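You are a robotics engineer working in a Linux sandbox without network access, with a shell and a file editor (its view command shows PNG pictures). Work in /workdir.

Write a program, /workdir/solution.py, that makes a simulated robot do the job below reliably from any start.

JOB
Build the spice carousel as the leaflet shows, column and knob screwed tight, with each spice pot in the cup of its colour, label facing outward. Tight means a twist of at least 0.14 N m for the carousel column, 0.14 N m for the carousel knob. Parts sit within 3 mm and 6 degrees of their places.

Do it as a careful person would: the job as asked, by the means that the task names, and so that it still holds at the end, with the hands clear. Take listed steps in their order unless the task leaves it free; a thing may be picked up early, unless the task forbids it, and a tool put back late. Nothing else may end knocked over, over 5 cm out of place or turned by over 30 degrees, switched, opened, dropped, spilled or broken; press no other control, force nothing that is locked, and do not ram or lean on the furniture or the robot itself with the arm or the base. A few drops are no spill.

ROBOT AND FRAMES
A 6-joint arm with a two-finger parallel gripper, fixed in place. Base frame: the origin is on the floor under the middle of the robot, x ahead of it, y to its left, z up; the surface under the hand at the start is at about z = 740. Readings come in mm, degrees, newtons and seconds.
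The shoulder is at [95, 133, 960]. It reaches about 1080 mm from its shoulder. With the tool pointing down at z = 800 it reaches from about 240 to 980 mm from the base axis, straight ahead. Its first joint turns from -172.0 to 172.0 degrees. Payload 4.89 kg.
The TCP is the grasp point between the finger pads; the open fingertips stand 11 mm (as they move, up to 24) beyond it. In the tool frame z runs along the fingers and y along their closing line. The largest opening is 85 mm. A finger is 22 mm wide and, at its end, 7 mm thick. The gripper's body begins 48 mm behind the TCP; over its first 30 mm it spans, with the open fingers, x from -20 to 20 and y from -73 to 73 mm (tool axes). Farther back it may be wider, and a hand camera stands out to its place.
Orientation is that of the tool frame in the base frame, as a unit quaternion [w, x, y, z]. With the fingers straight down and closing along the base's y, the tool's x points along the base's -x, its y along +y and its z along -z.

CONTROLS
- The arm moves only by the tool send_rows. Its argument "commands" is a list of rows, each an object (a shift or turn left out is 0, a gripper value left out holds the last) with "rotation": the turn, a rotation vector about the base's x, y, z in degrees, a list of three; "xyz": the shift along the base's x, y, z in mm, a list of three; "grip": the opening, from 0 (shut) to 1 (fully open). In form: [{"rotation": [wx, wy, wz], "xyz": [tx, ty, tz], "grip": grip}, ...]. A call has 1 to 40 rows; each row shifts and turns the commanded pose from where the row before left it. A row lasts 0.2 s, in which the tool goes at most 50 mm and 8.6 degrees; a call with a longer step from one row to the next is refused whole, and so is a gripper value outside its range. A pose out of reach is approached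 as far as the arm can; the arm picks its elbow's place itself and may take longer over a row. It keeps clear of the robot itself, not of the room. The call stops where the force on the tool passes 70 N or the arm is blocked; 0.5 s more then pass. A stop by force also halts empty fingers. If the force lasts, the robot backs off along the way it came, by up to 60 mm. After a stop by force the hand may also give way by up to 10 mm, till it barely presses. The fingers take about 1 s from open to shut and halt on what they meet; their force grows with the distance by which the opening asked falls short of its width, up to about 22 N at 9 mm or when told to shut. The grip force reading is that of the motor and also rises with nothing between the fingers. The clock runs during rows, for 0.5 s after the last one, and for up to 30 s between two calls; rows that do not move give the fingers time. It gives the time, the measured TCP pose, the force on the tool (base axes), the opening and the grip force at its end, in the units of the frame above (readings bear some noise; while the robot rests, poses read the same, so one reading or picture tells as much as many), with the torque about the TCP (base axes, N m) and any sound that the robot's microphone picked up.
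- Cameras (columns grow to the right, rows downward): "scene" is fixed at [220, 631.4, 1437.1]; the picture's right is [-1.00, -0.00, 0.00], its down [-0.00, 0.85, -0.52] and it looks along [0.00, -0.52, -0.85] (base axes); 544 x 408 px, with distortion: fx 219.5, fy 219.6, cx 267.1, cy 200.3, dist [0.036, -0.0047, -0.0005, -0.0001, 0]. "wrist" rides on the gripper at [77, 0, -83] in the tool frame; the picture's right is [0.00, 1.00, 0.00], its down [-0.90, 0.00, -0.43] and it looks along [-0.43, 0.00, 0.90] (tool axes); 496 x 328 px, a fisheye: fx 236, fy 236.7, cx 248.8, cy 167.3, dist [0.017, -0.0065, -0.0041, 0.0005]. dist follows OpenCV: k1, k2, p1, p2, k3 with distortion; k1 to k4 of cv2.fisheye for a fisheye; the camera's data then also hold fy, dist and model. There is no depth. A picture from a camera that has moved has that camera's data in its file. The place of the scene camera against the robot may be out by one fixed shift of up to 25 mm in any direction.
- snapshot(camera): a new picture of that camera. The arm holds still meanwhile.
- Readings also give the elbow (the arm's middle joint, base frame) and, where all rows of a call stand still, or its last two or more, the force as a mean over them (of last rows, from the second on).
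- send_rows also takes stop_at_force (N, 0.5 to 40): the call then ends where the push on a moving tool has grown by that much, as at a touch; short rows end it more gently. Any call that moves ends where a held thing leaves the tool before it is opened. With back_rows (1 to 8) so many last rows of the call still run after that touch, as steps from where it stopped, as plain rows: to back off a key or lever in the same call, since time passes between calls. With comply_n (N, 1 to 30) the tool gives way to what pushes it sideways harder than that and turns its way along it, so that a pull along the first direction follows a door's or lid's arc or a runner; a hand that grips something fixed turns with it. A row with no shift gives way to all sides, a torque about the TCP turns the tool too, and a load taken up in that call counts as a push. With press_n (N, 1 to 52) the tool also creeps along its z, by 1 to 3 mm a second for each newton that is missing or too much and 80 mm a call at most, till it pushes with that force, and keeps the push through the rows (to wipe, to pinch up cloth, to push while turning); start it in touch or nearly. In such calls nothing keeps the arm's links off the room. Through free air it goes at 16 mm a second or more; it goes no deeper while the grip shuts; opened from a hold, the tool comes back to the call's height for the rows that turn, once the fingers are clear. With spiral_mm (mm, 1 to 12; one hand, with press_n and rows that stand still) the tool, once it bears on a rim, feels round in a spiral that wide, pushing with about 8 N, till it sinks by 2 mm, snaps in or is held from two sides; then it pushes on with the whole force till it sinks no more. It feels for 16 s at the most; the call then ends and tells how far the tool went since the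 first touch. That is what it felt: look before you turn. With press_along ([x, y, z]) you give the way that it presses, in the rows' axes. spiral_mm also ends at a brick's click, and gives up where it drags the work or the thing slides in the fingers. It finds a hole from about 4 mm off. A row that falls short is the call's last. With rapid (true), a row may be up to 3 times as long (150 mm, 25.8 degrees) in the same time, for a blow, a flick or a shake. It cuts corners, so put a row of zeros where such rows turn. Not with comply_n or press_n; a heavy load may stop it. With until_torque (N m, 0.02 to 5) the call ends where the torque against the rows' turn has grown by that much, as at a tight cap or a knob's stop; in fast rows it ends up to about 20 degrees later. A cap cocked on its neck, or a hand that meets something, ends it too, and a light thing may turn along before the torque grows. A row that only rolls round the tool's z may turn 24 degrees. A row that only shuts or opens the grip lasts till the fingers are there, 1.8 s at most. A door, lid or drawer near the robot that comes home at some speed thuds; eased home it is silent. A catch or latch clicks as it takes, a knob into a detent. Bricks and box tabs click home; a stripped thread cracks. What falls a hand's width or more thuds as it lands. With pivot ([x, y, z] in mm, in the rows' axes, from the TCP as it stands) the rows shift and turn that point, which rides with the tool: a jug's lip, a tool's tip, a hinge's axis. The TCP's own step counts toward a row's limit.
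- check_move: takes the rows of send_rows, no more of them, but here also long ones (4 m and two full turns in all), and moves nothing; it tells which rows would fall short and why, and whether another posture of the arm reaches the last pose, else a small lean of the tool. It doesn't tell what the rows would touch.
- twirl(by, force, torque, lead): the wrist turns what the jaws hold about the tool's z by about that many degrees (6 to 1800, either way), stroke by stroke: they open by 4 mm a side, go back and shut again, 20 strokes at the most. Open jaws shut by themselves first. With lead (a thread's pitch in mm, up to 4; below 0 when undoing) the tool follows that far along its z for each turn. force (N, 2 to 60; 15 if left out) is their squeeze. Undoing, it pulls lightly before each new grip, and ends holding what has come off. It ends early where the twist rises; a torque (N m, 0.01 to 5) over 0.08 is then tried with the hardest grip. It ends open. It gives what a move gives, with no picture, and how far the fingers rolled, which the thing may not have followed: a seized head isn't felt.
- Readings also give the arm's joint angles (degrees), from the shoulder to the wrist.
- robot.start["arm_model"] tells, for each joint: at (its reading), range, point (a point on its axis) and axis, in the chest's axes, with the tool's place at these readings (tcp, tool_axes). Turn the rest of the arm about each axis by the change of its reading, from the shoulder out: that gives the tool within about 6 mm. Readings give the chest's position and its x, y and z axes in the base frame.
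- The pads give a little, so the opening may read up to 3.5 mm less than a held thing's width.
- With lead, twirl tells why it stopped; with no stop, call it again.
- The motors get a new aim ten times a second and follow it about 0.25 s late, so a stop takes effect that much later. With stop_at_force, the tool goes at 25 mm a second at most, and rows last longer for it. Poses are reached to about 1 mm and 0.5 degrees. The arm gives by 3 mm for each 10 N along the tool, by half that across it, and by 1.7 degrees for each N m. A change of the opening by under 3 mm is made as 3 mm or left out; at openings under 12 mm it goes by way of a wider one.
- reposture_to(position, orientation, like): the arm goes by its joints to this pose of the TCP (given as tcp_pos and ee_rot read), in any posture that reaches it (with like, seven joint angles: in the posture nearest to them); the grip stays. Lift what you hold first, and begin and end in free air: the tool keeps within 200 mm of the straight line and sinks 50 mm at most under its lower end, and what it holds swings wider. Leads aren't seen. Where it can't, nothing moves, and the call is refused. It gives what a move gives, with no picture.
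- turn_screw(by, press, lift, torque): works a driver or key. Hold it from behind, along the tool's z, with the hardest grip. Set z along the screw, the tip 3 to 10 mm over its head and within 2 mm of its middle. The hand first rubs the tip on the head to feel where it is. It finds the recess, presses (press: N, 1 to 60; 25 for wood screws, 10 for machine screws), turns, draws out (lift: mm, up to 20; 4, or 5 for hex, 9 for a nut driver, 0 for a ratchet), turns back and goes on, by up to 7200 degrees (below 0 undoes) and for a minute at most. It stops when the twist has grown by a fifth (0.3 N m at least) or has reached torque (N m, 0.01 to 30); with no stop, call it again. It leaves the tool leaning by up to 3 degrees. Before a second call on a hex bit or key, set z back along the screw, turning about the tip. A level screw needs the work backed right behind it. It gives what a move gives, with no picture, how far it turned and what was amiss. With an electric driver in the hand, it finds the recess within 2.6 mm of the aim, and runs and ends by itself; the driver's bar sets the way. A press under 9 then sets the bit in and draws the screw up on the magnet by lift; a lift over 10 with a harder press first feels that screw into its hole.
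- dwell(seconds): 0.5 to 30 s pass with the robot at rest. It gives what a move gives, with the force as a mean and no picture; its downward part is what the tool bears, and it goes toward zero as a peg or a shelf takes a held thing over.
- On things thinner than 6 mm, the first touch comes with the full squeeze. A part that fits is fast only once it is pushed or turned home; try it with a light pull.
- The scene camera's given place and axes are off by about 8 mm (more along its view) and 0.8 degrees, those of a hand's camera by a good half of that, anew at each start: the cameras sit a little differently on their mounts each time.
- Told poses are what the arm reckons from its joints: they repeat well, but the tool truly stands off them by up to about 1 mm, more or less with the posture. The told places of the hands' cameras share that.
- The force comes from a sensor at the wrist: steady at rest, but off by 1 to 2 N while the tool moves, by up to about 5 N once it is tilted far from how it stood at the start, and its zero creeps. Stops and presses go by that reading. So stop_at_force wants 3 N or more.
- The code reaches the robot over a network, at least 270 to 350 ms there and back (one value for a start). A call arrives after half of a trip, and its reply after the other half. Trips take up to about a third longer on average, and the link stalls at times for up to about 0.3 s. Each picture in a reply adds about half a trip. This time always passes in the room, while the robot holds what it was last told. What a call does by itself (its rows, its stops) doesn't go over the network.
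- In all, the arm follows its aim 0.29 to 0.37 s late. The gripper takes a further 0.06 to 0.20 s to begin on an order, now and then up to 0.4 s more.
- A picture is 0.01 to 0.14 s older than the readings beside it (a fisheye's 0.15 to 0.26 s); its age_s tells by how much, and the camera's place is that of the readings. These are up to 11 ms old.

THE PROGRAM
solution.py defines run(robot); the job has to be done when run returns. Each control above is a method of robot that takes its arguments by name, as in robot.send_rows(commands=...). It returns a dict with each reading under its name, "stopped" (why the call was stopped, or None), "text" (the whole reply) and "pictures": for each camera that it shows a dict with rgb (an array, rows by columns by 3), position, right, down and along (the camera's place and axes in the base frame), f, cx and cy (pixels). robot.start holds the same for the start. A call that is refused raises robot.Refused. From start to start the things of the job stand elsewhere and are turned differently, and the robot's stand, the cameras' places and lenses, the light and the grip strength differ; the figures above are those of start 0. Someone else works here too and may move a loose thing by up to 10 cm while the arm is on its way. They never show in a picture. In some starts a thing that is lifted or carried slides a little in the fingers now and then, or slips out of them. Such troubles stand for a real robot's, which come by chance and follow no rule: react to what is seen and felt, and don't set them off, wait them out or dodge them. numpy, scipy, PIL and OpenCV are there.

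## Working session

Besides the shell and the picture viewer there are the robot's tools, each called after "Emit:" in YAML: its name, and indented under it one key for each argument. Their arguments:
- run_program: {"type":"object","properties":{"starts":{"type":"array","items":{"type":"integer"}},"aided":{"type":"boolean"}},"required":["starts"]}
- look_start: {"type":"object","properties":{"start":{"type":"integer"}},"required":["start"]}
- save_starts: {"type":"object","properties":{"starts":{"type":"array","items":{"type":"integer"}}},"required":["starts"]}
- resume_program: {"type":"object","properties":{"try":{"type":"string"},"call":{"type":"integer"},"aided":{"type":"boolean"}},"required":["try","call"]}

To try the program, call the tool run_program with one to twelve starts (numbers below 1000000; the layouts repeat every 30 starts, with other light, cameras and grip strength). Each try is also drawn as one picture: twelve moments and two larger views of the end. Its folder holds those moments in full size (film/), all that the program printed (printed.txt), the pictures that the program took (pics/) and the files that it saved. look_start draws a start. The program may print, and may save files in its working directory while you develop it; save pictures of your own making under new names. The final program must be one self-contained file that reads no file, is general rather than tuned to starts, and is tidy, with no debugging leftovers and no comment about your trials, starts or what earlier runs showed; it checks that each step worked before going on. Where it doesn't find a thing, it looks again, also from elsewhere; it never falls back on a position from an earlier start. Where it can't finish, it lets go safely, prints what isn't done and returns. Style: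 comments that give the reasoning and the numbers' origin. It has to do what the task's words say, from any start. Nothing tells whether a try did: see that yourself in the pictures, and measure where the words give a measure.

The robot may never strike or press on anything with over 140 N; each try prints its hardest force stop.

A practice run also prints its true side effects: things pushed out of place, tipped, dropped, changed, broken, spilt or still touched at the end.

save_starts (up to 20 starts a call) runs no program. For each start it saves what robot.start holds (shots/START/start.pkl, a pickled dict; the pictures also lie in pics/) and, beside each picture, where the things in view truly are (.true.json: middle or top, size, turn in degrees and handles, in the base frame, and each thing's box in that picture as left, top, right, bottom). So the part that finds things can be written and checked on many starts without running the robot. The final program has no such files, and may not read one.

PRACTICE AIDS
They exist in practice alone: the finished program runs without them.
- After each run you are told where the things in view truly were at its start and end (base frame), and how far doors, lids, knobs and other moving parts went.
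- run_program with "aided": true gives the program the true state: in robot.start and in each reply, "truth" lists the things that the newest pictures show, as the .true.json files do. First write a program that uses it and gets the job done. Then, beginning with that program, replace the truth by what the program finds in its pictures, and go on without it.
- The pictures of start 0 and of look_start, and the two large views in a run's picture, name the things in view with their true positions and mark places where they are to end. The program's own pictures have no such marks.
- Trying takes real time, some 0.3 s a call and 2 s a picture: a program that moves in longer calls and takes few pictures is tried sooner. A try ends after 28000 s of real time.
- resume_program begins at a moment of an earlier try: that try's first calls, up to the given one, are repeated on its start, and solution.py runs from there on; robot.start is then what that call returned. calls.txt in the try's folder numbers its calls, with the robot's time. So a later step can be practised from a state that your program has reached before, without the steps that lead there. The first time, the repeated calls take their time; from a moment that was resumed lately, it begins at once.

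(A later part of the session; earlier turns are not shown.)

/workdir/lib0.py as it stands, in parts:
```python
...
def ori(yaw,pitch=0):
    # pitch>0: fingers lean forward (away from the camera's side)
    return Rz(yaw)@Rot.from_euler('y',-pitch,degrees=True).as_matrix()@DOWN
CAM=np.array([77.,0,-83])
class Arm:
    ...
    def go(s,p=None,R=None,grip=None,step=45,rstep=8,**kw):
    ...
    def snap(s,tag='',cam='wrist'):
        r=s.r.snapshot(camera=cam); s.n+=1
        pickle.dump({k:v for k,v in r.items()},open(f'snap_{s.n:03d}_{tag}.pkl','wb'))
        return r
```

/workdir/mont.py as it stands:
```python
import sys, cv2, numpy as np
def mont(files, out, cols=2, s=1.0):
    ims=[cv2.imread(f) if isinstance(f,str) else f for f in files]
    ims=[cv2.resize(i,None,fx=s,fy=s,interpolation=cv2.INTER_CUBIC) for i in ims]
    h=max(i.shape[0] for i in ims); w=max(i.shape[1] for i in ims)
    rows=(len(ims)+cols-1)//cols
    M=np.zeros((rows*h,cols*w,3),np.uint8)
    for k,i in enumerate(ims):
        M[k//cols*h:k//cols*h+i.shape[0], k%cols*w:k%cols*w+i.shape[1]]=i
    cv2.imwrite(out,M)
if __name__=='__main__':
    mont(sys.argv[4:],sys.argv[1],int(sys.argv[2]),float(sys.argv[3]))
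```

Emit:
run_program:
  starts: [1]
  aided: true

```text
start 1: the program ran to its end; ended at 21 s after 19 calls; force stops 0; side effects: none; picture: runs/004_start1/film.png
truly, at the start (base frame, mm): carousel base middle [529.0, 403.0, 773.0], turned -46.0 degrees; thrust bearing middle [131.0, 521.0, 744.0], turned 170.0 degrees; black carousel wheel middle [303.0, 450.0, 755.0], turned -69.0 degrees; chilli pot middle [425.0, 581.0, 777.0], turned -20.0 degrees; curry pot middle [803.0, 154.0, 777.0], turned 45.0 degrees; pepper pot middle [187.0, 609.0, 777.0], turned 175.0 degrees; salt pot middle [774.0, -47.0, 777.0], turned -33.0 degrees; thrust bearing middle [791.0, 44.0, 744.0], turned -97.0 degrees; white carousel wheel middle [592.0, 132.0, 755.0], turned 149.0 degrees; five spice pot middle [894.0, 61.0, 777.0], turned 139.0 degrees; garlic pot middle [360.0, 714.0, 777.0], turned 74.0 degrees; cumin pot middle [237.0, 697.0, 777.0], turned -161.0 degrees; ginger pot middle [735.0, 310.0, 777.0], turned -178.0 degrees; carousel column middle [662.0, 327.0, 801.0], turned -35.0 degrees; carousel knob middle [428.0, 270.0, 758.0], turned 102.0 degrees; leaflet middle [632.0, 604.0, 873.0], turned -40.0 degrees
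truly, at the end (base frame, mm): carousel base middle [529.0, 403.0, 773.0], turned -46.0 degrees; thrust bearing middle [131.0, 521.0, 744.0], turned 170.0 degrees; black carousel wheel middle [303.0, 450.0, 755.0], turned -69.0 degrees; chilli pot middle [425.0, 581.0, 777.0], turned -20.0 degrees; curry pot middle [803.0, 154.0, 777.0], turned 45.0 degrees; pepper pot middle [187.0, 609.0, 777.0], turned 175.0 degrees; thrust bearing middle [791.0, 44.0, 744.0], turned -97.0 degrees; white carousel wheel middle [592.0, 132.0, 755.0], turned 149.0 degrees; garlic pot middle [360.0, 714.0, 777.0], turned 74.0 degrees; cumin pot middle [237.0, 697.0, 777.0], turned -161.0 degrees; ginger pot middle [735.0, 310.0, 777.0], turned -178.0 degrees; carousel column middle [662.0, 327.0, 801.0], turned -35.0 degrees; carousel knob middle [428.0, 270.0, 758.0], turned 102.0 degrees; leaflet middle [632.0, 604.0, 873.0], turned -40.0 degrees
.0, 777.0], 'size': [44.0, 44.0, 74.0], 'yaw': 139.0, 'tilt': 0, 'foot_top_z': [740.0, 814.0]}, {'name': 'garlic pot', 'centre': [360.0, 714.0, 777.0], 'size': [44.0, 44.0, 74.0], 'yaw': 74.0, 'tilt': 0, 'foot_top_z': [740.0, 814.0]}, {'name': 'cumin pot', 'centre': [237.0, 697.0, 777.0], 'size': [44.0, 44.0, 74.0], 'yaw': -161.0, 'tilt': 0, 'foot_top_z': [740.0, 814.0]}, {'name': 'ginger pot', 'centre': [735.0, 310.0, 777.0], 'size': [44.0, 44.0, 74.0], 'yaw': -178.0, 'tilt': 0, 'foot_top_z': [740.0, 814.0]}, {'name': 'carousel column', 'centre': [662.0, 327.0, 801.0], 'size': [26.0, 26.0, 123.0], 'yaw': -35.0, 'tilt': 0, 'foot_top_z': [740.0, 863.0]}, {'name': 'carousel knob', 'centre': [428.0, 270.0, 758.0], 'size': [30.0, 30.0, 36.0], 'yaw': 102.0, 'tilt': 0, 'foot_top_z': [740.0, 776.0]}, {'name': 'leaflet', 'centre': [632.0, 604.0, 873.0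], 'size': [420.0, 193.0, 265.0], 'yaw': -40.0, 'tilt': 0, 'foot_top_z': [740.0, 1005.0]}]
time: 0.9
tcp_pos: [499.3, 264.4, 1100.3]
ee_rot: [0.001, 0.0, 1.0, 0.0]
ft_force: [0.5, 0.0, 0.0]
ft_torque: [0.01, 0.09, -0.01]
width: 85.2
grasp_force: 0.0
joint angles: [15.9, 0.7, 0.0, 95.6, 96.4, 90.0, 15.9]
elbow: [62.9, 7.9, 1385.0]
joints allow a turn about the tool's z of: [160.0, -190.0]
chest position: [0.2, 0.0, 959.8]
chest axes: [[1.0, 0.0, 0.0], [0.0, 1.0, 0.0], [0.0, 0.0, 1.0]]
dict_keys(['stopped', 'text', 'time', 'tcp_pos', 'ee_rot', 'ft_force', 'ft_torque', 'width', 'grasp_force', 'joint angles', 'elbow', "joints allow a turn about the tool's z of", 'chest position', 'chest axes', 'truth', 'pictures'])
time: 3.4
tcp_pos: [519.6, 469.9, 991.3]
ee_rot: [0.235, -0.409, 0.875, 0.107]
ft_force: [-1.0, -0.2, 1.0]
ft_torque: [-0.01, -0.06, -0.03]
width: 85.2
grasp_force: 0.1
joint angles: [30.3, 14.5, 0.0, 109.3, 152.3, 80.5, -17.5]
elbow: [147.9, 60.1, 1370.9]
joints allow a turn about the tool's z of: [190.0, -150.0]
chest position: [0.2, 0.0, 959.8]
chest axes: [[1.0, 0.0, 0.0], [0.0, 1.0, 0.0], [0.0, 0.0, 1.0]]
taken
[721.5, 493.2, 986.0] [721.5612834  492.93364548 985.80884588]
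[653.6, 550.5, 985.8] [652.61728351 550.78453036 985.80884588]
[577.2, 614.5, 985.7] [576.0128392  615.06329132 985.80884588]
[507.6, 672.5, 985.9] [507.06883932 672.9141762  985.80884588]
[478.4, 637.9, 896.7] [477.88689251 638.13648624 896.70819346]
[547.2, 580.8, 896.3] [546.83089239 580.28560137 896.70819346]
[624.0, 515.9, 896.5] [623.4353367  516.0068404  896.70819346]
[693.0, 457.8, 896.4] [692.37933658 458.15595553 896.70819346]
```

```bash
cd /workdir; ls runs/004_start1 runs/004_start1/pics; cat runs/004_start1/calls.txt | head -20; cat > cam.py <<'E'
import numpy as np, cv2, pickle, glob
def project(pic,P):
    P=np.asarray(P,float); d=P-pic['position']
    x=d@pic['right']; y=d@pic['down']; z=d@pic['along']; k=pic['dist']
    if pic['model']=='fisheye':
        r=np.hypot(x,y)+1e-9; th=np.arctan2(r,z); t2=th*th
        s=th*(1+t2*(k[0]+t2*(k[1]+t2*(k[2]+t2*k[3]))))/r
        u,v=x*s,y*s
    else:
        x=x/z;y=y/z;r2=x*x+y*y; s=1+r2*(k[0]+r2*(k[1]+r2*k[4]))
        u=x*s+2*k[2]*x*y+k[3]*(r2+2*x*x); v=y*s+k[2]*(r2+2*y*y)+2*k[3]*x*y
    return np.stack([pic['cx']+pic['f']*u,pic['cy']+pic['fy']*v],-1)
def load(f): return pickle.load(open(f,'rb'))
E
python3 mont.py v/a.png 1 3 $(ls runs/004_start1/pics/*wrist.png | sed -n 2p)
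```

```text
runs/004_start1:
calls.txt
film
film.png
pics
printed.txt
snap_001_leaf.pkl
snap_002_leaf.pkl
snap_003_leaf.pkl
snap_004_leaf.pkl
snap_005_leaf.pkl
snap_006_leaf.pkl
snap_007_leaf.pkl
snap_008_leaf.pkl
snap_009_leaf.pkl
solution.py

runs/004_start1/pics:
000_scene.json
000_scene.png
000_wrist.json
000_wrist.png
003_wrist.json
003_wrist.png
006_wrist.json
006_wrist.png
008_wrist.json
008_wrist.png
010_wrist.json
010_wrist.png
013_wrist.json
013_wrist.png
015_wrist.json
015_wrist.png
018_wrist.json
018_wrist.png
020_wrist.json
020_wrist.png
022_wrist.json
022_wrist.png
1 0.9 s send_rows
2 3.4 s send_rows
3 3.7 s snapshot
4 5.8 s send_rows
5 6.1 s snapshot
6 8.5 s send_rows
7 8.9 s snapshot
8 10.5 s send_rows
9 10.8 s snapshot
10 12.2 s send_rows
11 12.5 s snapshot
12 15.0 s send_rows
13 15.3 s snapshot
14 16.8 s send_rows
15 17.0 s snapshot
16 18.7 s send_rows
17 19.0 s snapshot
18 20.6 s send_rows
19 20.9 s snapshot
```

View /workdir/v/a.png

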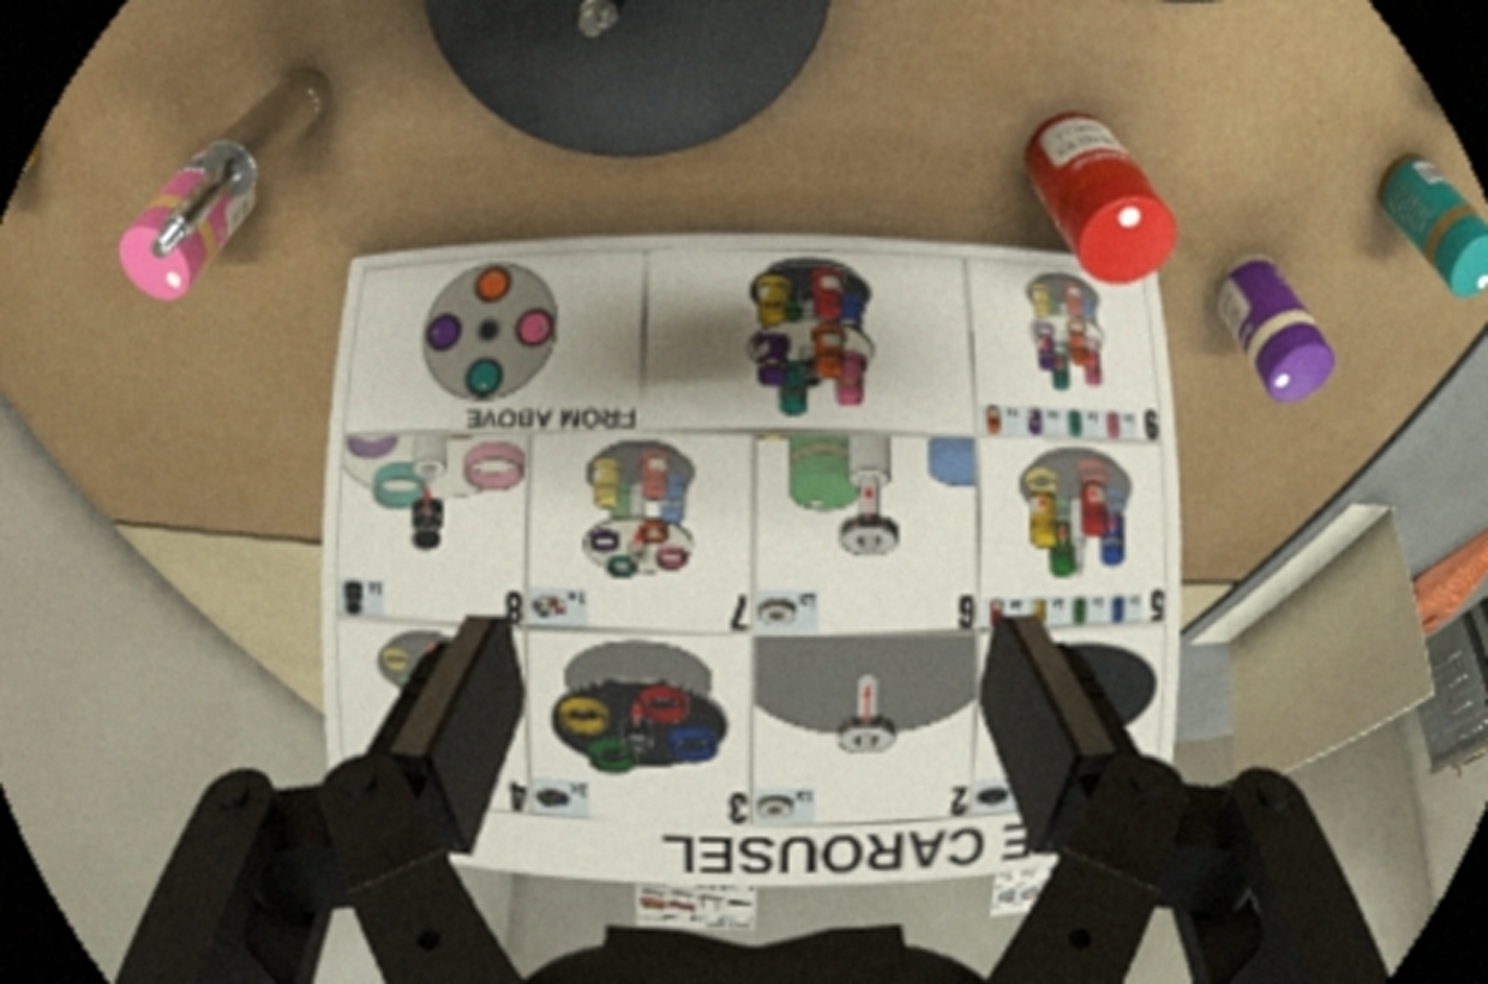

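```bash
cd /workdir; cat > t.py <<'E'
from cam import *
from mont import mont
ims=[]
for f in sorted(glob.glob('runs/004_start1/snap*'))[1:]:
    p=load(f)['pictures']['wrist']
    u,v=np.meshgrid(np.linspace(0.6,-0.6,720),np.linspace(0.5,-0.6,660))
    P=p['position']+p['along']+u[...,None]*p['right']+v[...,None]*p['down']
    m=project(p,P).astype(np.float32)
    ims.append(cv2.remap(p['rgb'][...,::-1],m[...,0],m[...,1],cv2.INTER_CUBIC))
mont([ims[i] for i in (3,2,1,0)],'v/a.png',2)
mont(ims[4:],'v/b.png',2)
E
python3 t.py
```

```text
(no output)
```

View /workdir/v/a.png

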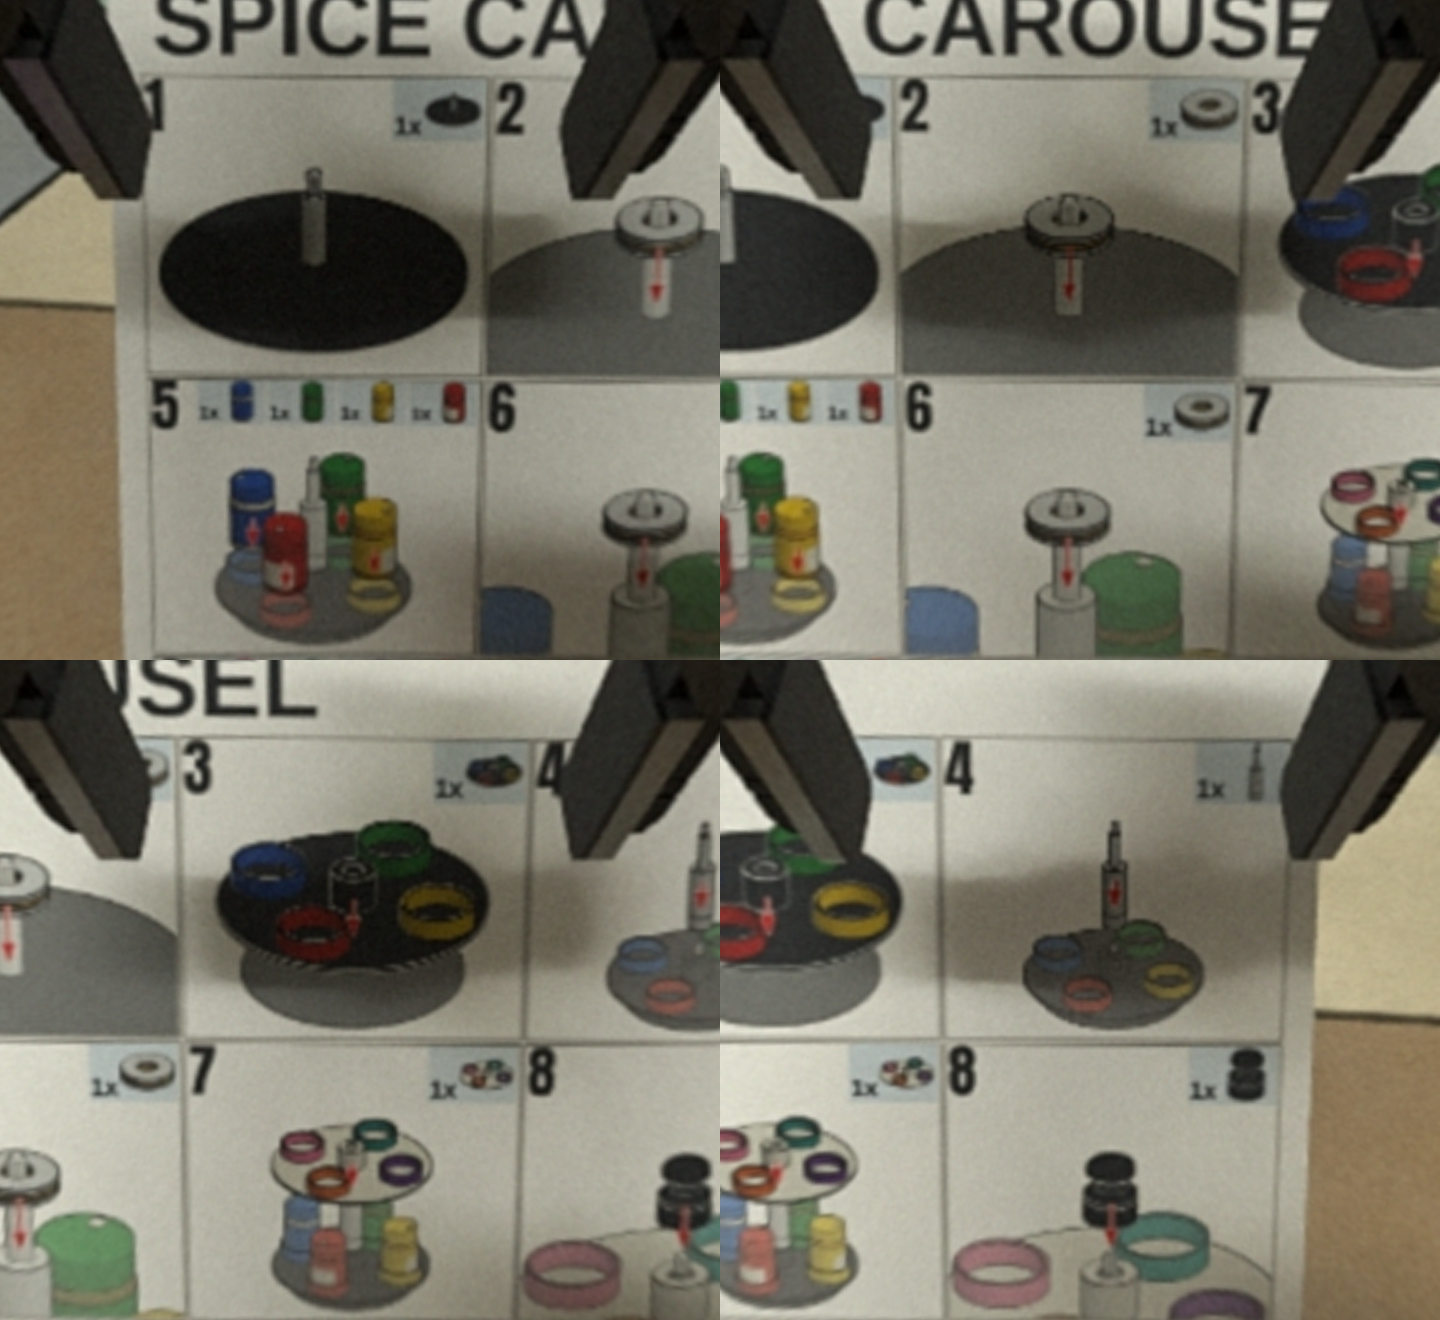

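View /workdir/v/b.png

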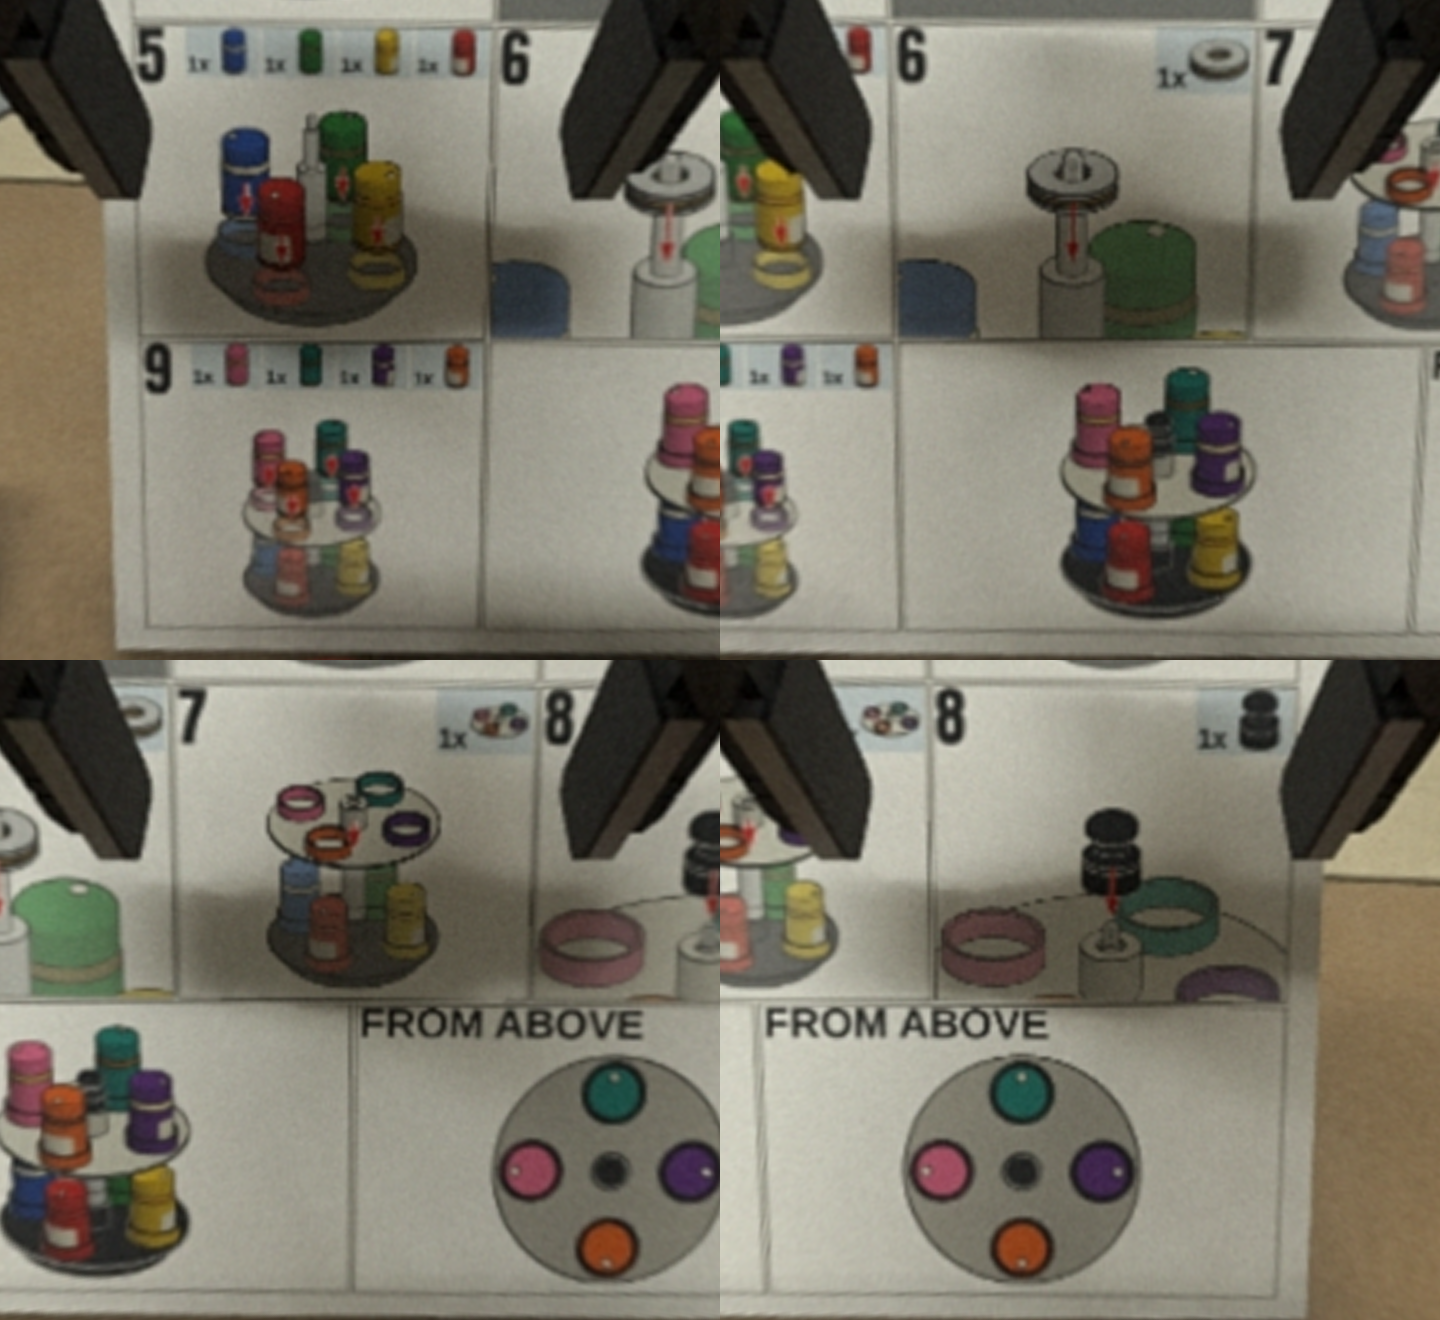

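```bash
cd /workdir; cat lib0.py > solution.py; cat >> solution.py <<'E'
def run(robot):
    a=Arm(robot)
    T={}
    for t in robot.start['truth']: T.setdefault(t['name'],[]).append(t)
    def view(name,i,yawoff,pitch,dist,z,tag):
        c=np.array(T[name][i]['centre']); c[2]=z
        az=math.degrees(math.atan2(c[1],c[0]-60))
        R=ori(az+yawoff,pitch); along=R@np.array([-0.43,0,0.9])
        p=c-along*dist-R@CAM
        if np.linalg.norm(p[:2]-a.p[:2])>150:
            a.go([a.p[0],a.p[1],max(a.p[2],940)]); a.go([p[0],p[1],max(p[2],940)],R)
        r=a.go(p,R); a.go(); a.snap(tag); print(tag,r['tcp_pos'],r['joint angles'])
    a.go(grip=1)
    for yo in (0,-80,80): view('carousel base',0,yo,0,200,775,'base')
    view('carousel base',0,0,30,170,780,'base')
    view('carousel knob',0,0,0,150,760,'knob')
    view('carousel knob',0,0,35,150,760,'knob')
    for yo in (0,-80,80): view('black carousel wheel',0,yo,0,190,760,'bw')
    view('black carousel wheel',0,0,30,190,760,'bw')
    view('thrust bearing',0,0,0,150,745,'be')
    view('thrust bearing',0,0,30,150,745,'be')
    view('pepper pot',0,0,0,150,810,'pot')
    view('pepper pot',0,0,35,170,790,'pot')
    for yo in (0,-80,80): view('white carousel wheel',0,yo,0,190,760,'ww')
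    view('white carousel wheel',0,0,30,190,760,'ww')
    view('carousel column',0,0,0,170,830,'col')
    view('carousel column',0,0,35,180,820,'col')
    a.go([a.p[0],a.p[1],1000])
E
```

```text
(no output)
```

Emit:
run_program:
  starts: [1]
  aided: true

```text
start 1: the program ran to its end; ended at 105 s after 70 calls; force stops 0; side effects: none; picture: runs/005_start1/film.png
truly, at the start (base frame, mm): carousel base middle [529.0, 403.0, 773.0], turned -46.0 degrees; thrust bearing middle [131.0, 521.0, 744.0], turned 170.0 degrees; black carousel wheel middle [303.0, 450.0, 755.0], turned -69.0 degrees; chilli pot middle [425.0, 581.0, 777.0], turned -20.0 degrees; curry pot middle [803.0, 154.0, 777.0], turned 45.0 degrees; pepper pot middle [187.0, 609.0, 777.0], turned 175.0 degrees; salt pot middle [774.0, -47.0, 777.0], turned -33.0 degrees; thrust bearing middle [791.0, 44.0, 744.0], turned -97.0 degrees; white carousel wheel middle [592.0, 132.0, 755.0], turned 149.0 degrees; five spice pot middle [894.0, 61.0, 777.0], turned 139.0 degrees; garlic pot middle [360.0, 714.0, 777.0], turned 74.0 degrees; cumin pot middle [237.0, 697.0, 777.0], turned -161.0 degrees; ginger pot middle [735.0, 310.0, 777.0], turned -178.0 degrees; carousel column middle [662.0, 327.0, 801.0], turned -35.0 degrees; carousel knob middle [428.0, 270.0, 758.0], turned 102.0 degrees; leaflet middle [632.0, 604.0, 873.0], turned -40.0 degrees
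truly, at the end (base frame, mm): carousel base middle [529.0, 403.0, 773.0], turned -46.0 degrees; thrust bearing middle [131.0, 521.0, 744.0], turned 170.0 degrees; black carousel wheel middle [315.0, 517.0, 755.0], turned -69.0 degrees; chilli pot middle [425.0, 581.0, 777.0], turned -20.0 degrees; curry pot middle [803.0, 154.0, 777.0], turned 45.0 degrees; pepper pot middle [187.0, 609.0, 777.0], turned 175.0 degrees; salt pot middle [774.0, -47.0, 777.0], turned -33.0 degrees; thrust bearing middle [791.0, 44.0, 744.0], turned -97.0 degrees; white carousel wheel middle [592.0, 132.0, 755.0], turned 149.0 degrees; five spice pot middle [894.0, 61.0, 777.0], turned 139.0 degrees; garlic pot middle [360.0, 714.0, 777.0], turned 74.0 degrees; cumin pot middle [237.0, 697.0, 777.0], turned -161.0 degrees; ginger pot middle [735.0, 310.0, 777.0], turned -178.0 degrees; carousel column middle [662.0, 327.0, 801.0], turned -35.0 degrees; carousel knob middle [428.0, 270.0, 758.0], turned 102.0 degrees; leaflet middle [632.0, 604.0, 873.0], turned -40.0 degrees
base [521.9, 397.4, 871.6] [28.1, 24.9, 0.0, 101.3, 126.2, 90.3, -12.7]
base [522.3, 409.5, 871.9] [29.0, 25.8, 0.0, 100.0, 125.7, 90.1, 68.6]
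base [534.5, 396.0, 872.1] [27.3, 25.7, 0.0, 100.0, 125.8, 89.9, -93.3]
base [506.1, 382.4, 843.0] [23.9, 23.9, 0.0, 127.6, 180.5, 81.7, -14.6]
knob [439.1, 277.2, 811.8] [19.5, 15.9, 0.0, 127.7, 143.6, 89.7, -16.8]
knob [412.8, 258.6, 810.3] [9.8, 24.0, 0.0, 154.5, 210.5, 75.4, -22.3]
bw [301.9, 446.1, 848.0] [46.3, 15.6, 0.0, 119.8, 135.4, 90.2, -15.5]
bw [299.9, 451.5, 847.6] [46.9, 16.1, 0.0, 119.2, 135.3, 90.2, 65.1]
bw [308.1, 446.9, 848.4] [45.7, 16.0, 0.0, 119.2, 135.3, 89.9, -96.0]
bw [281.5, 407.6, 834.5] [38.5, 14.8, 0.0, 147.5, 190.3, 78.7, -20.3]
be [133.8, 532.9, 796.9] [67.7, 24.7, 0.0, 116.9, 141.6, 90.0, -14.8]
be [130.6, 505.3, 796.2] [61.9, 26.5, 0.0, 140.5, 195.5, 80.0, -18.0]
pot [191.2, 620.5, 861.5] [65.8, 28.4, 0.0, 97.6, 126.1, 89.7, -12.4]
pot [181.1, 571.5, 849.7] [60.5, 24.4, 0.0, 130.6, 188.9, 80.0, -14.7]
ww [588.1, 130.1, 847.8] [-0.4, 19.7, 0.0, 113.8, 133.3, 90.0, -14.6]
ww [591.7, 134.4, 847.6] [0.0, 20.2, 0.0, 113.1, 133.1, 89.9, 66.0]
ww [593.7, 126.8, 847.9] [-0.7, 20.3, 0.0, 112.9, 133.0, 90.2, -94.8]
ww [546.1, 119.8, 833.3] [-6.9, 18.2, 0.0, 141.8, 188.4, 79.6, -18.2]
col [666.4, 327.9, 899.4] [17.2, 32.2, 0.0, 84.8, 117.1, 89.9, -11.5]
col [622.6, 304.8, 884.4] [12.8, 24.3, 0.0, 120.6, 178.9, 81.0, -13.1]
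```

```bash
cd /workdir; cat > t.py <<'E'
from cam import *
from mont import mont
fs=sorted(glob.glob('runs/005_start1/snap*'))
ims=[load(f)['pictures']['wrist']['rgb'][...,::-1] for f in fs]
mont(ims,'v/a.png',4)
E
python3 t.py
```

```text
(no output)
```

View /workdir/v/a.png

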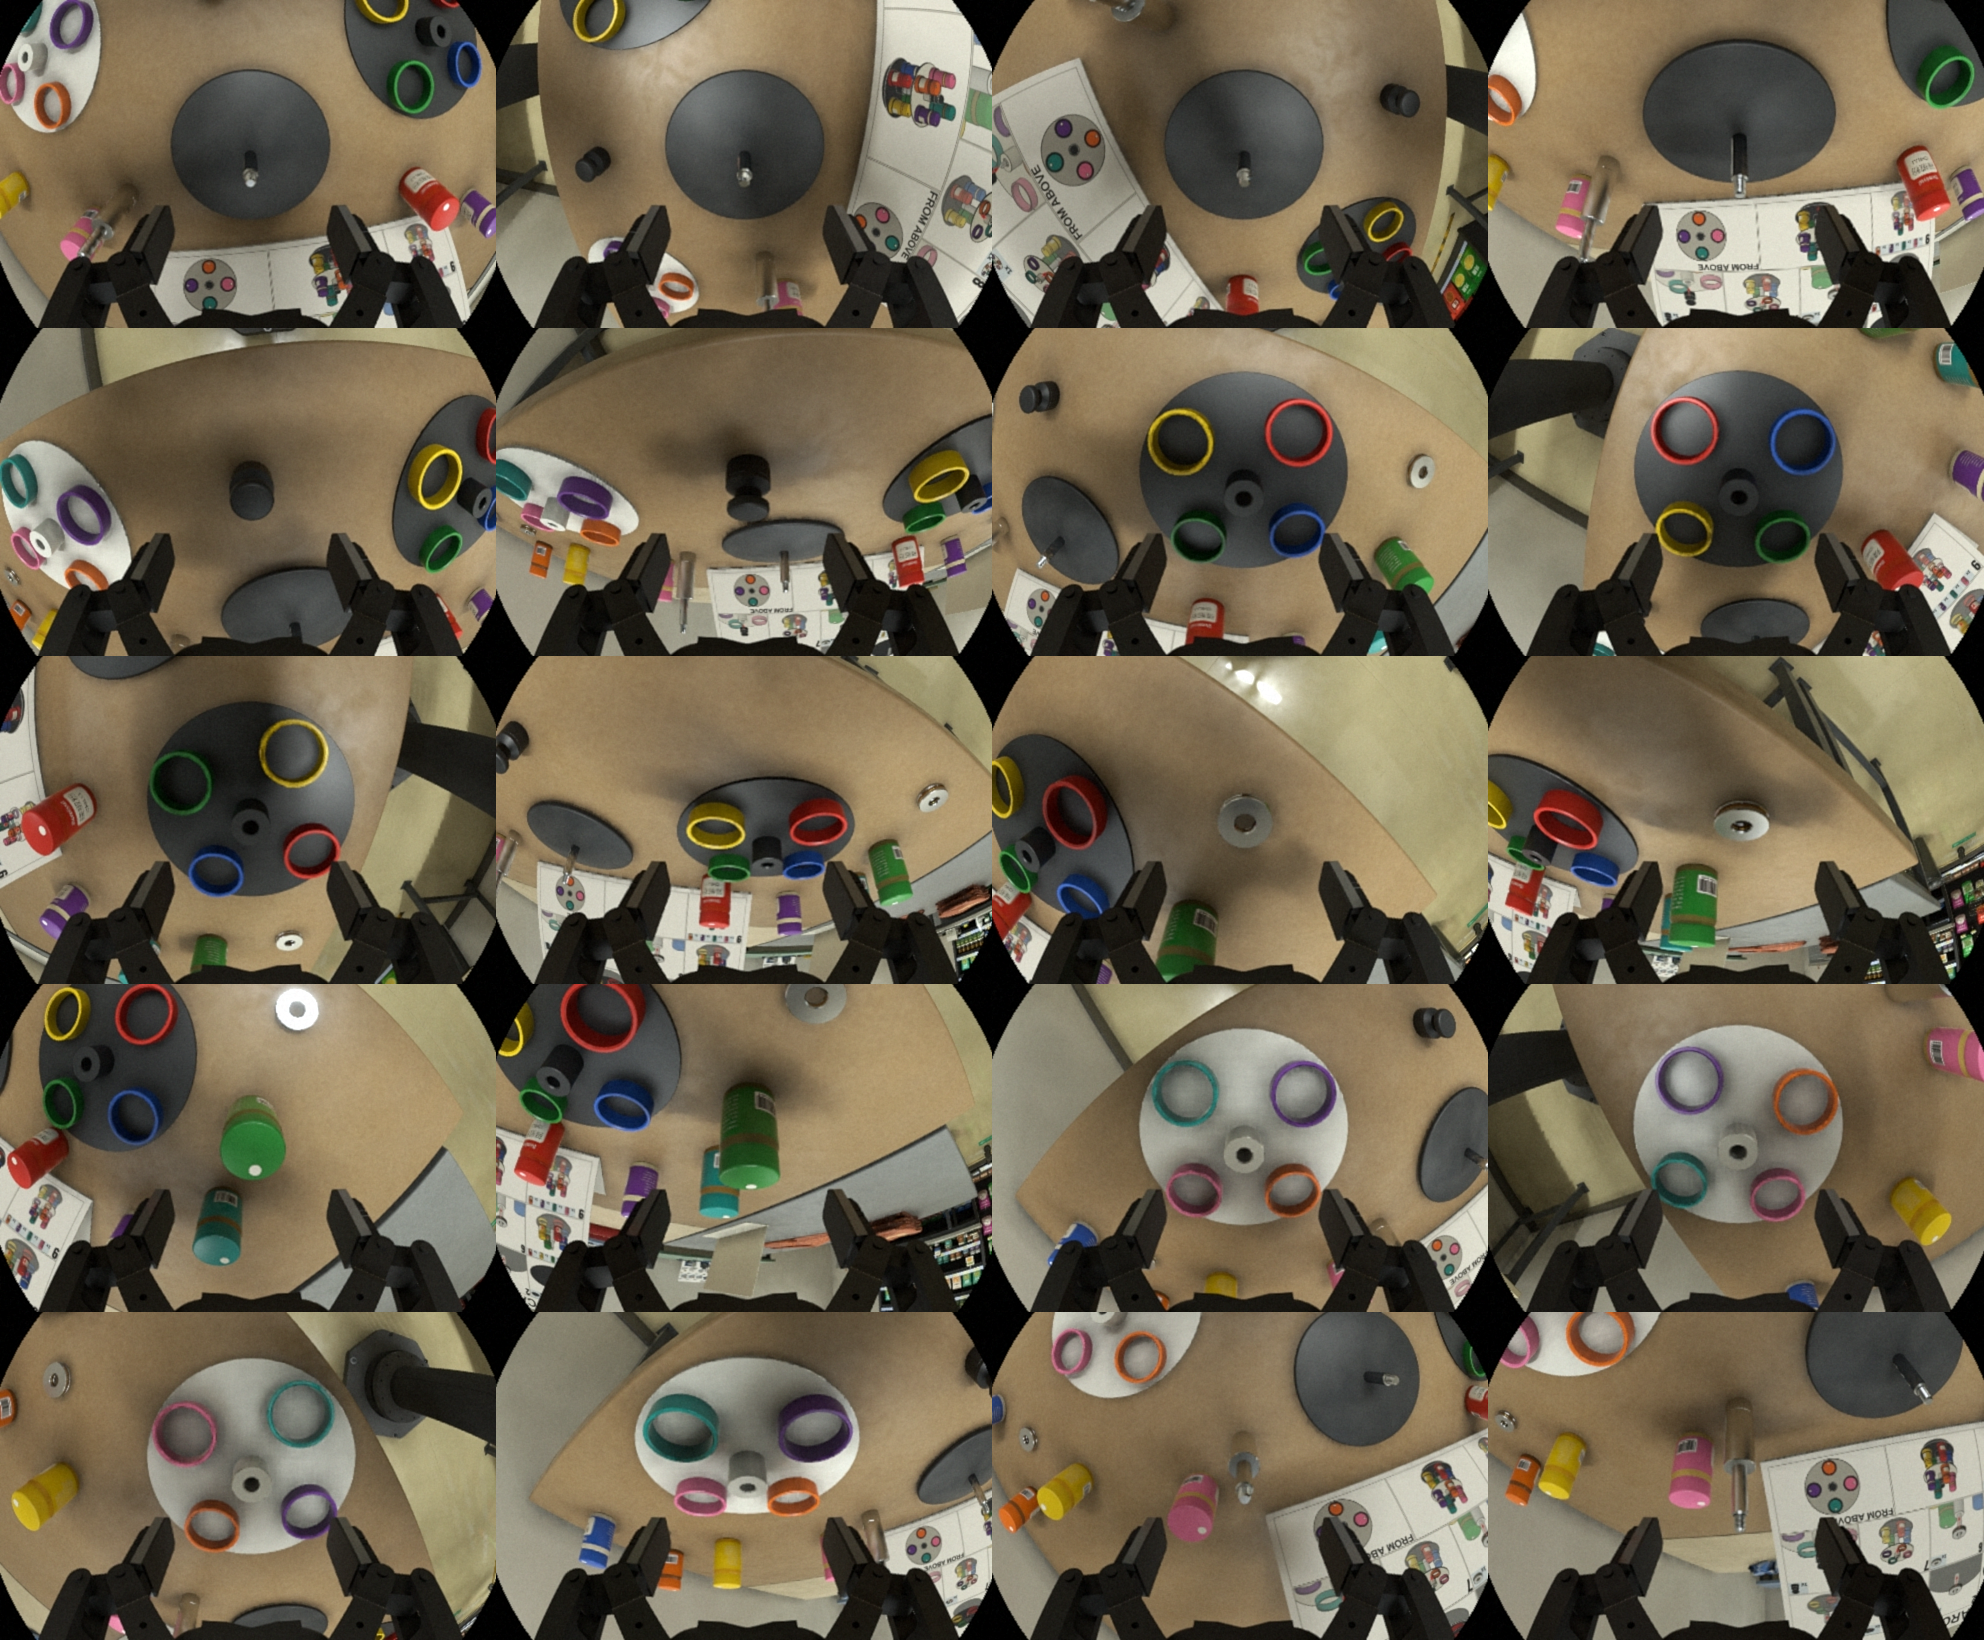

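```bash
cd /workdir; cat > vis0.py <<'E'
import numpy as np, cv2, pickle, glob
from scipy.spatial.transform import Rotation as Rot
from scipy.optimize import least_squares
class View:
    def __init__(s,pic):
        s.pic=pic; s.img=pic['rgb'].astype(np.float32)
        s.p0=np.array(pic['position'],float); R=np.array([pic['right'],pic['down'],pic['along']]).T
        u,_,vt=np.linalg.svd(R); s.R0=u@vt
        s.set(np.zeros(6))
    def set(s,cal):
        s.p=s.p0+s.R0@cal[:3]; s.R=s.R0@Rot.from_rotvec(cal[3:6],degrees=True).as_matrix(); s.fs=1+(cal[6]*0.01 if len(cal)>6 else 0)
    def project(s,P):
        d=(np.asarray(P,float)-s.p)@s.R; x,y,z=d[...,0],d[...,1],d[...,2]; pic=s.pic; k=pic['dist']
        r=np.hypot(x,y)+1e-9; th=np.arctan2(r,z); t2=th*th
        q=s.fs*th*(1+t2*(k[0]+t2*(k[1]+t2*(k[2]+t2*k[3]))))/r
        return np.stack([pic['cx']+pic['f']*x*q,pic['cy']+pic['fy']*y*q],-1)
    def sample(s,uv,interp=cv2.INTER_CUBIC):
        uv=uv.astype(np.float32); return cv2.remap(s.img,uv[...,0],uv[...,1],interp)
def circ(c,r,z,a):
    return np.stack([c[0]+r*np.cos(a),c[1]+r*np.sin(a),z+0*a],-1)
def edges(v,P,Pn,w=3):
    uv=v.project(P); t=v.project(Pn)-uv; t/=np.linalg.norm(t,axis=1)[:,None]; n=np.stack([t[:,1],-t[:,0]],1)
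    s=np.arange(-w-1,w+1.01,0.25)
    prof=sum(v.sample(uv[:,None]+n[:,None]*s[None,:,None]+k*t[:,None]) for k in (-1,0,1))/3
    g=np.linalg.norm(prof[:,4:]-prof[:,:-4],axis=2); s=s[2:-2]
    i=np.clip(g.argmax(1),1,len(s)-2); j=np.arange(len(i))
    a,b,c=g[j,i-1],g[j,i],g[j,i+1]
    off=s[i]+0.25*np.clip((a-c)/(2*(a-2*b+c)-1e-6),-1,1)
    ok=(b>10)&(i>1)&(i<len(s)-2)&(uv[:,0]>4)&(uv[:,0]<491)&(uv[:,1]>4)&(uv[:,1]<205)|((b>10)&(i>1)&(i<len(s)-2)&(abs(uv[:,0]-249)<65)&(uv[:,1]<290)&(uv[:,1]>4))
    return uv+n*off[:,None],n,ok
def load(f): return View(pickle.load(open(f,'rb'))['pictures']['wrist'])
E
cat > t.py <<'E'
from vis0 import *
from mont import mont
fs=sorted(glob.glob('runs/005_start1/snap*')); V=[load(f) for f in fs]
# params: cal6, base xy, r, bw xy r, ww xy r, thick base, thick wheel
obs=[(0,[0,1,2,3,18,19]),(1,[6,7,8,9]),(2,[14,15,16,17])]
x=np.array([0,0,0,0,0,0, 529,403,80,8, 303,450,97,4, 592,132,97,4],float)
A=np.linspace(0,2*np.pi,120,endpoint=False)
def pts(x,k,v,a):
    cx,cy,r,h=x[6+4*k:10+4*k]
    P=circ((cx,cy),r,740,a); near=((v.p0[:2]-P[:,:2])*np.stack([np.cos(a),np.sin(a)],1)).sum(1)>0
    P[~near,2]+=h
    return P
for w in (10,6,3,2,2):
    M=[]
    for v in V: v.set(x[:6])
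    for k,vs in obs:
        for i in vs:
            m,n,ok=edges(V[i],pts(x,k,V[i],A),pts(x,k,V[i],A)+np.stack([-np.sin(A),np.cos(A),0*A],1)*.1,w); M.append((k,i,A[ok],m[ok],n[ok]))
    def res(x):
        for v in V: v.set(x[:6])
        return np.concatenate([((V[i].project(pts(x,k,V[i],a))-m)*n).sum(1) for k,i,a,m,n in M])
    o=least_squares(res,x,loss='cauchy',f_scale=w/6); x=o.x; print(x.round(2),np.median(abs(o.fun)))
r=res(x);j=0
for k,i,a,m,n in M: print(k,i,len(a),np.median(r[j:j+len(a)]).round(2),np.median(abs(r[j:j+len(a)])).round(2)); j+=len(a)
np.save('cal5.npy',x)
def side(v,c,hw,z0,z1,s=8):
    d=np.array(c)-v.p[:2]; d/=np.linalg.norm(d); l=np.array([d[1],-d[0]])
    u,z=np.meshgrid(np.arange(-hw,hw,1/s),np.arange(z1,z0,-1/s))
    im=v.sample(v.project(np.stack([c[0]+u*l[0],c[1]+u*l[1],z],-1)))
    im=(np.clip(im/255,0,1)**0.7*255).astype(np.uint8)[...,::-1].copy()
    for zz in range(z0,z1,5):
        y=int((z1-zz)*s); cv2.line(im,(0,y),(12 if zz%10 else 25,y),(0,0,255)); 
        if zz%10==0: cv2.putText(im,str(zz-740),(28,y+4),0,0.45,(0,0,255))
    for uu in range(-hw,hw,5): cv2.line(im,(int((uu+hw)*s),0),(int((uu+hw)*s),10 if uu%10 else 20),(0,0,255))
    return im
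mont([side(V[3],x[6:8],30,730,870),side(V[5],(428,270),30,730,870),side(V[19],(662,327),30,730,870),side(V[13],(187,609),30,730,870)],'v/a.png',4)
mont([side(V[11],(131,521),30,720,790),side(V[17],x[14:16],30,720,790),side(V[5],x[14:16],30,720,790),side(V[5],x[6:8],30,750,820)],'v/b.png',4)
E
python3 t.py
```

```text
[-1.7400e+00 -3.2000e-01 -4.4900e+00 -3.6000e-01  1.6000e-01  5.0000e-02
  5.2953e+02  4.0108e+02  7.9490e+01  7.9800e+00  3.0384e+02  4.4872e+02
  9.6660e+01  4.1900e+00  5.9282e+02  1.3073e+02  9.6560e+01  4.6600e+00] 0.24348466041212258
[-1.6700e+00  2.2000e-01 -4.4200e+00 -2.4000e-01  1.4000e-01  1.0000e-02
  5.2949e+02  4.0103e+02  7.9490e+01  8.0000e+00  3.0387e+02  4.4867e+02
  9.6710e+01  4.0500e+00  5.9276e+02  1.3076e+02  9.6560e+01  4.6000e+00] 0.2052180213127909
[-1.4200e+00  1.1000e+00 -4.3000e+00 -5.0000e-02  9.0000e-02 -3.0000e-02
  5.2945e+02  4.0099e+02  7.9460e+01  8.1000e+00  3.0389e+02  4.4866e+02
  9.6650e+01  4.0400e+00  5.9270e+02  1.3078e+02  9.6500e+01  4.6100e+00] 0.15748934574804047
[-1.2500e+00  1.4900e+00 -4.2600e+00  4.0000e-02  5.0000e-02 -4.0000e-02
  5.2942e+02  4.0096e+02  7.9450e+01  8.1500e+00  3.0387e+02  4.4867e+02
  9.6600e+01  4.0600e+00  5.9269e+02  1.3079e+02  9.6460e+01  4.6300e+00] 0.13714945870058334
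[-1.2600e+00  1.5300e+00 -4.2500e+00  5.0000e-02  6.0000e-02 -4.0000e-02
  5.2942e+02  4.0096e+02  7.9440e+01  8.1600e+00  3.0387e+02  4.4867e+02
  9.6600e+01  4.0600e+00  5.9268e+02  1.3079e+02  9.6450e+01  4.6600e+00] 0.14037886155127954
0 0 105 0.05 0.14
0 1 120 0.04 0.13
0 2 120 -0.01 0.1
0 3 107 -0.02 0.19
0 18 96 -0.07 0.12
0 19 73 -0.04 0.11
1 6 99 -0.0 0.14
1 7 100 -0.07 0.2
1 8 102 0.07 0.16
1 9 14 -0.46 1.39
2 14 100 0.02 0.16
2 15 107 -0.04 0.11
2 16 103 0.06 0.17
2 17 88 -0.06 0.17
```

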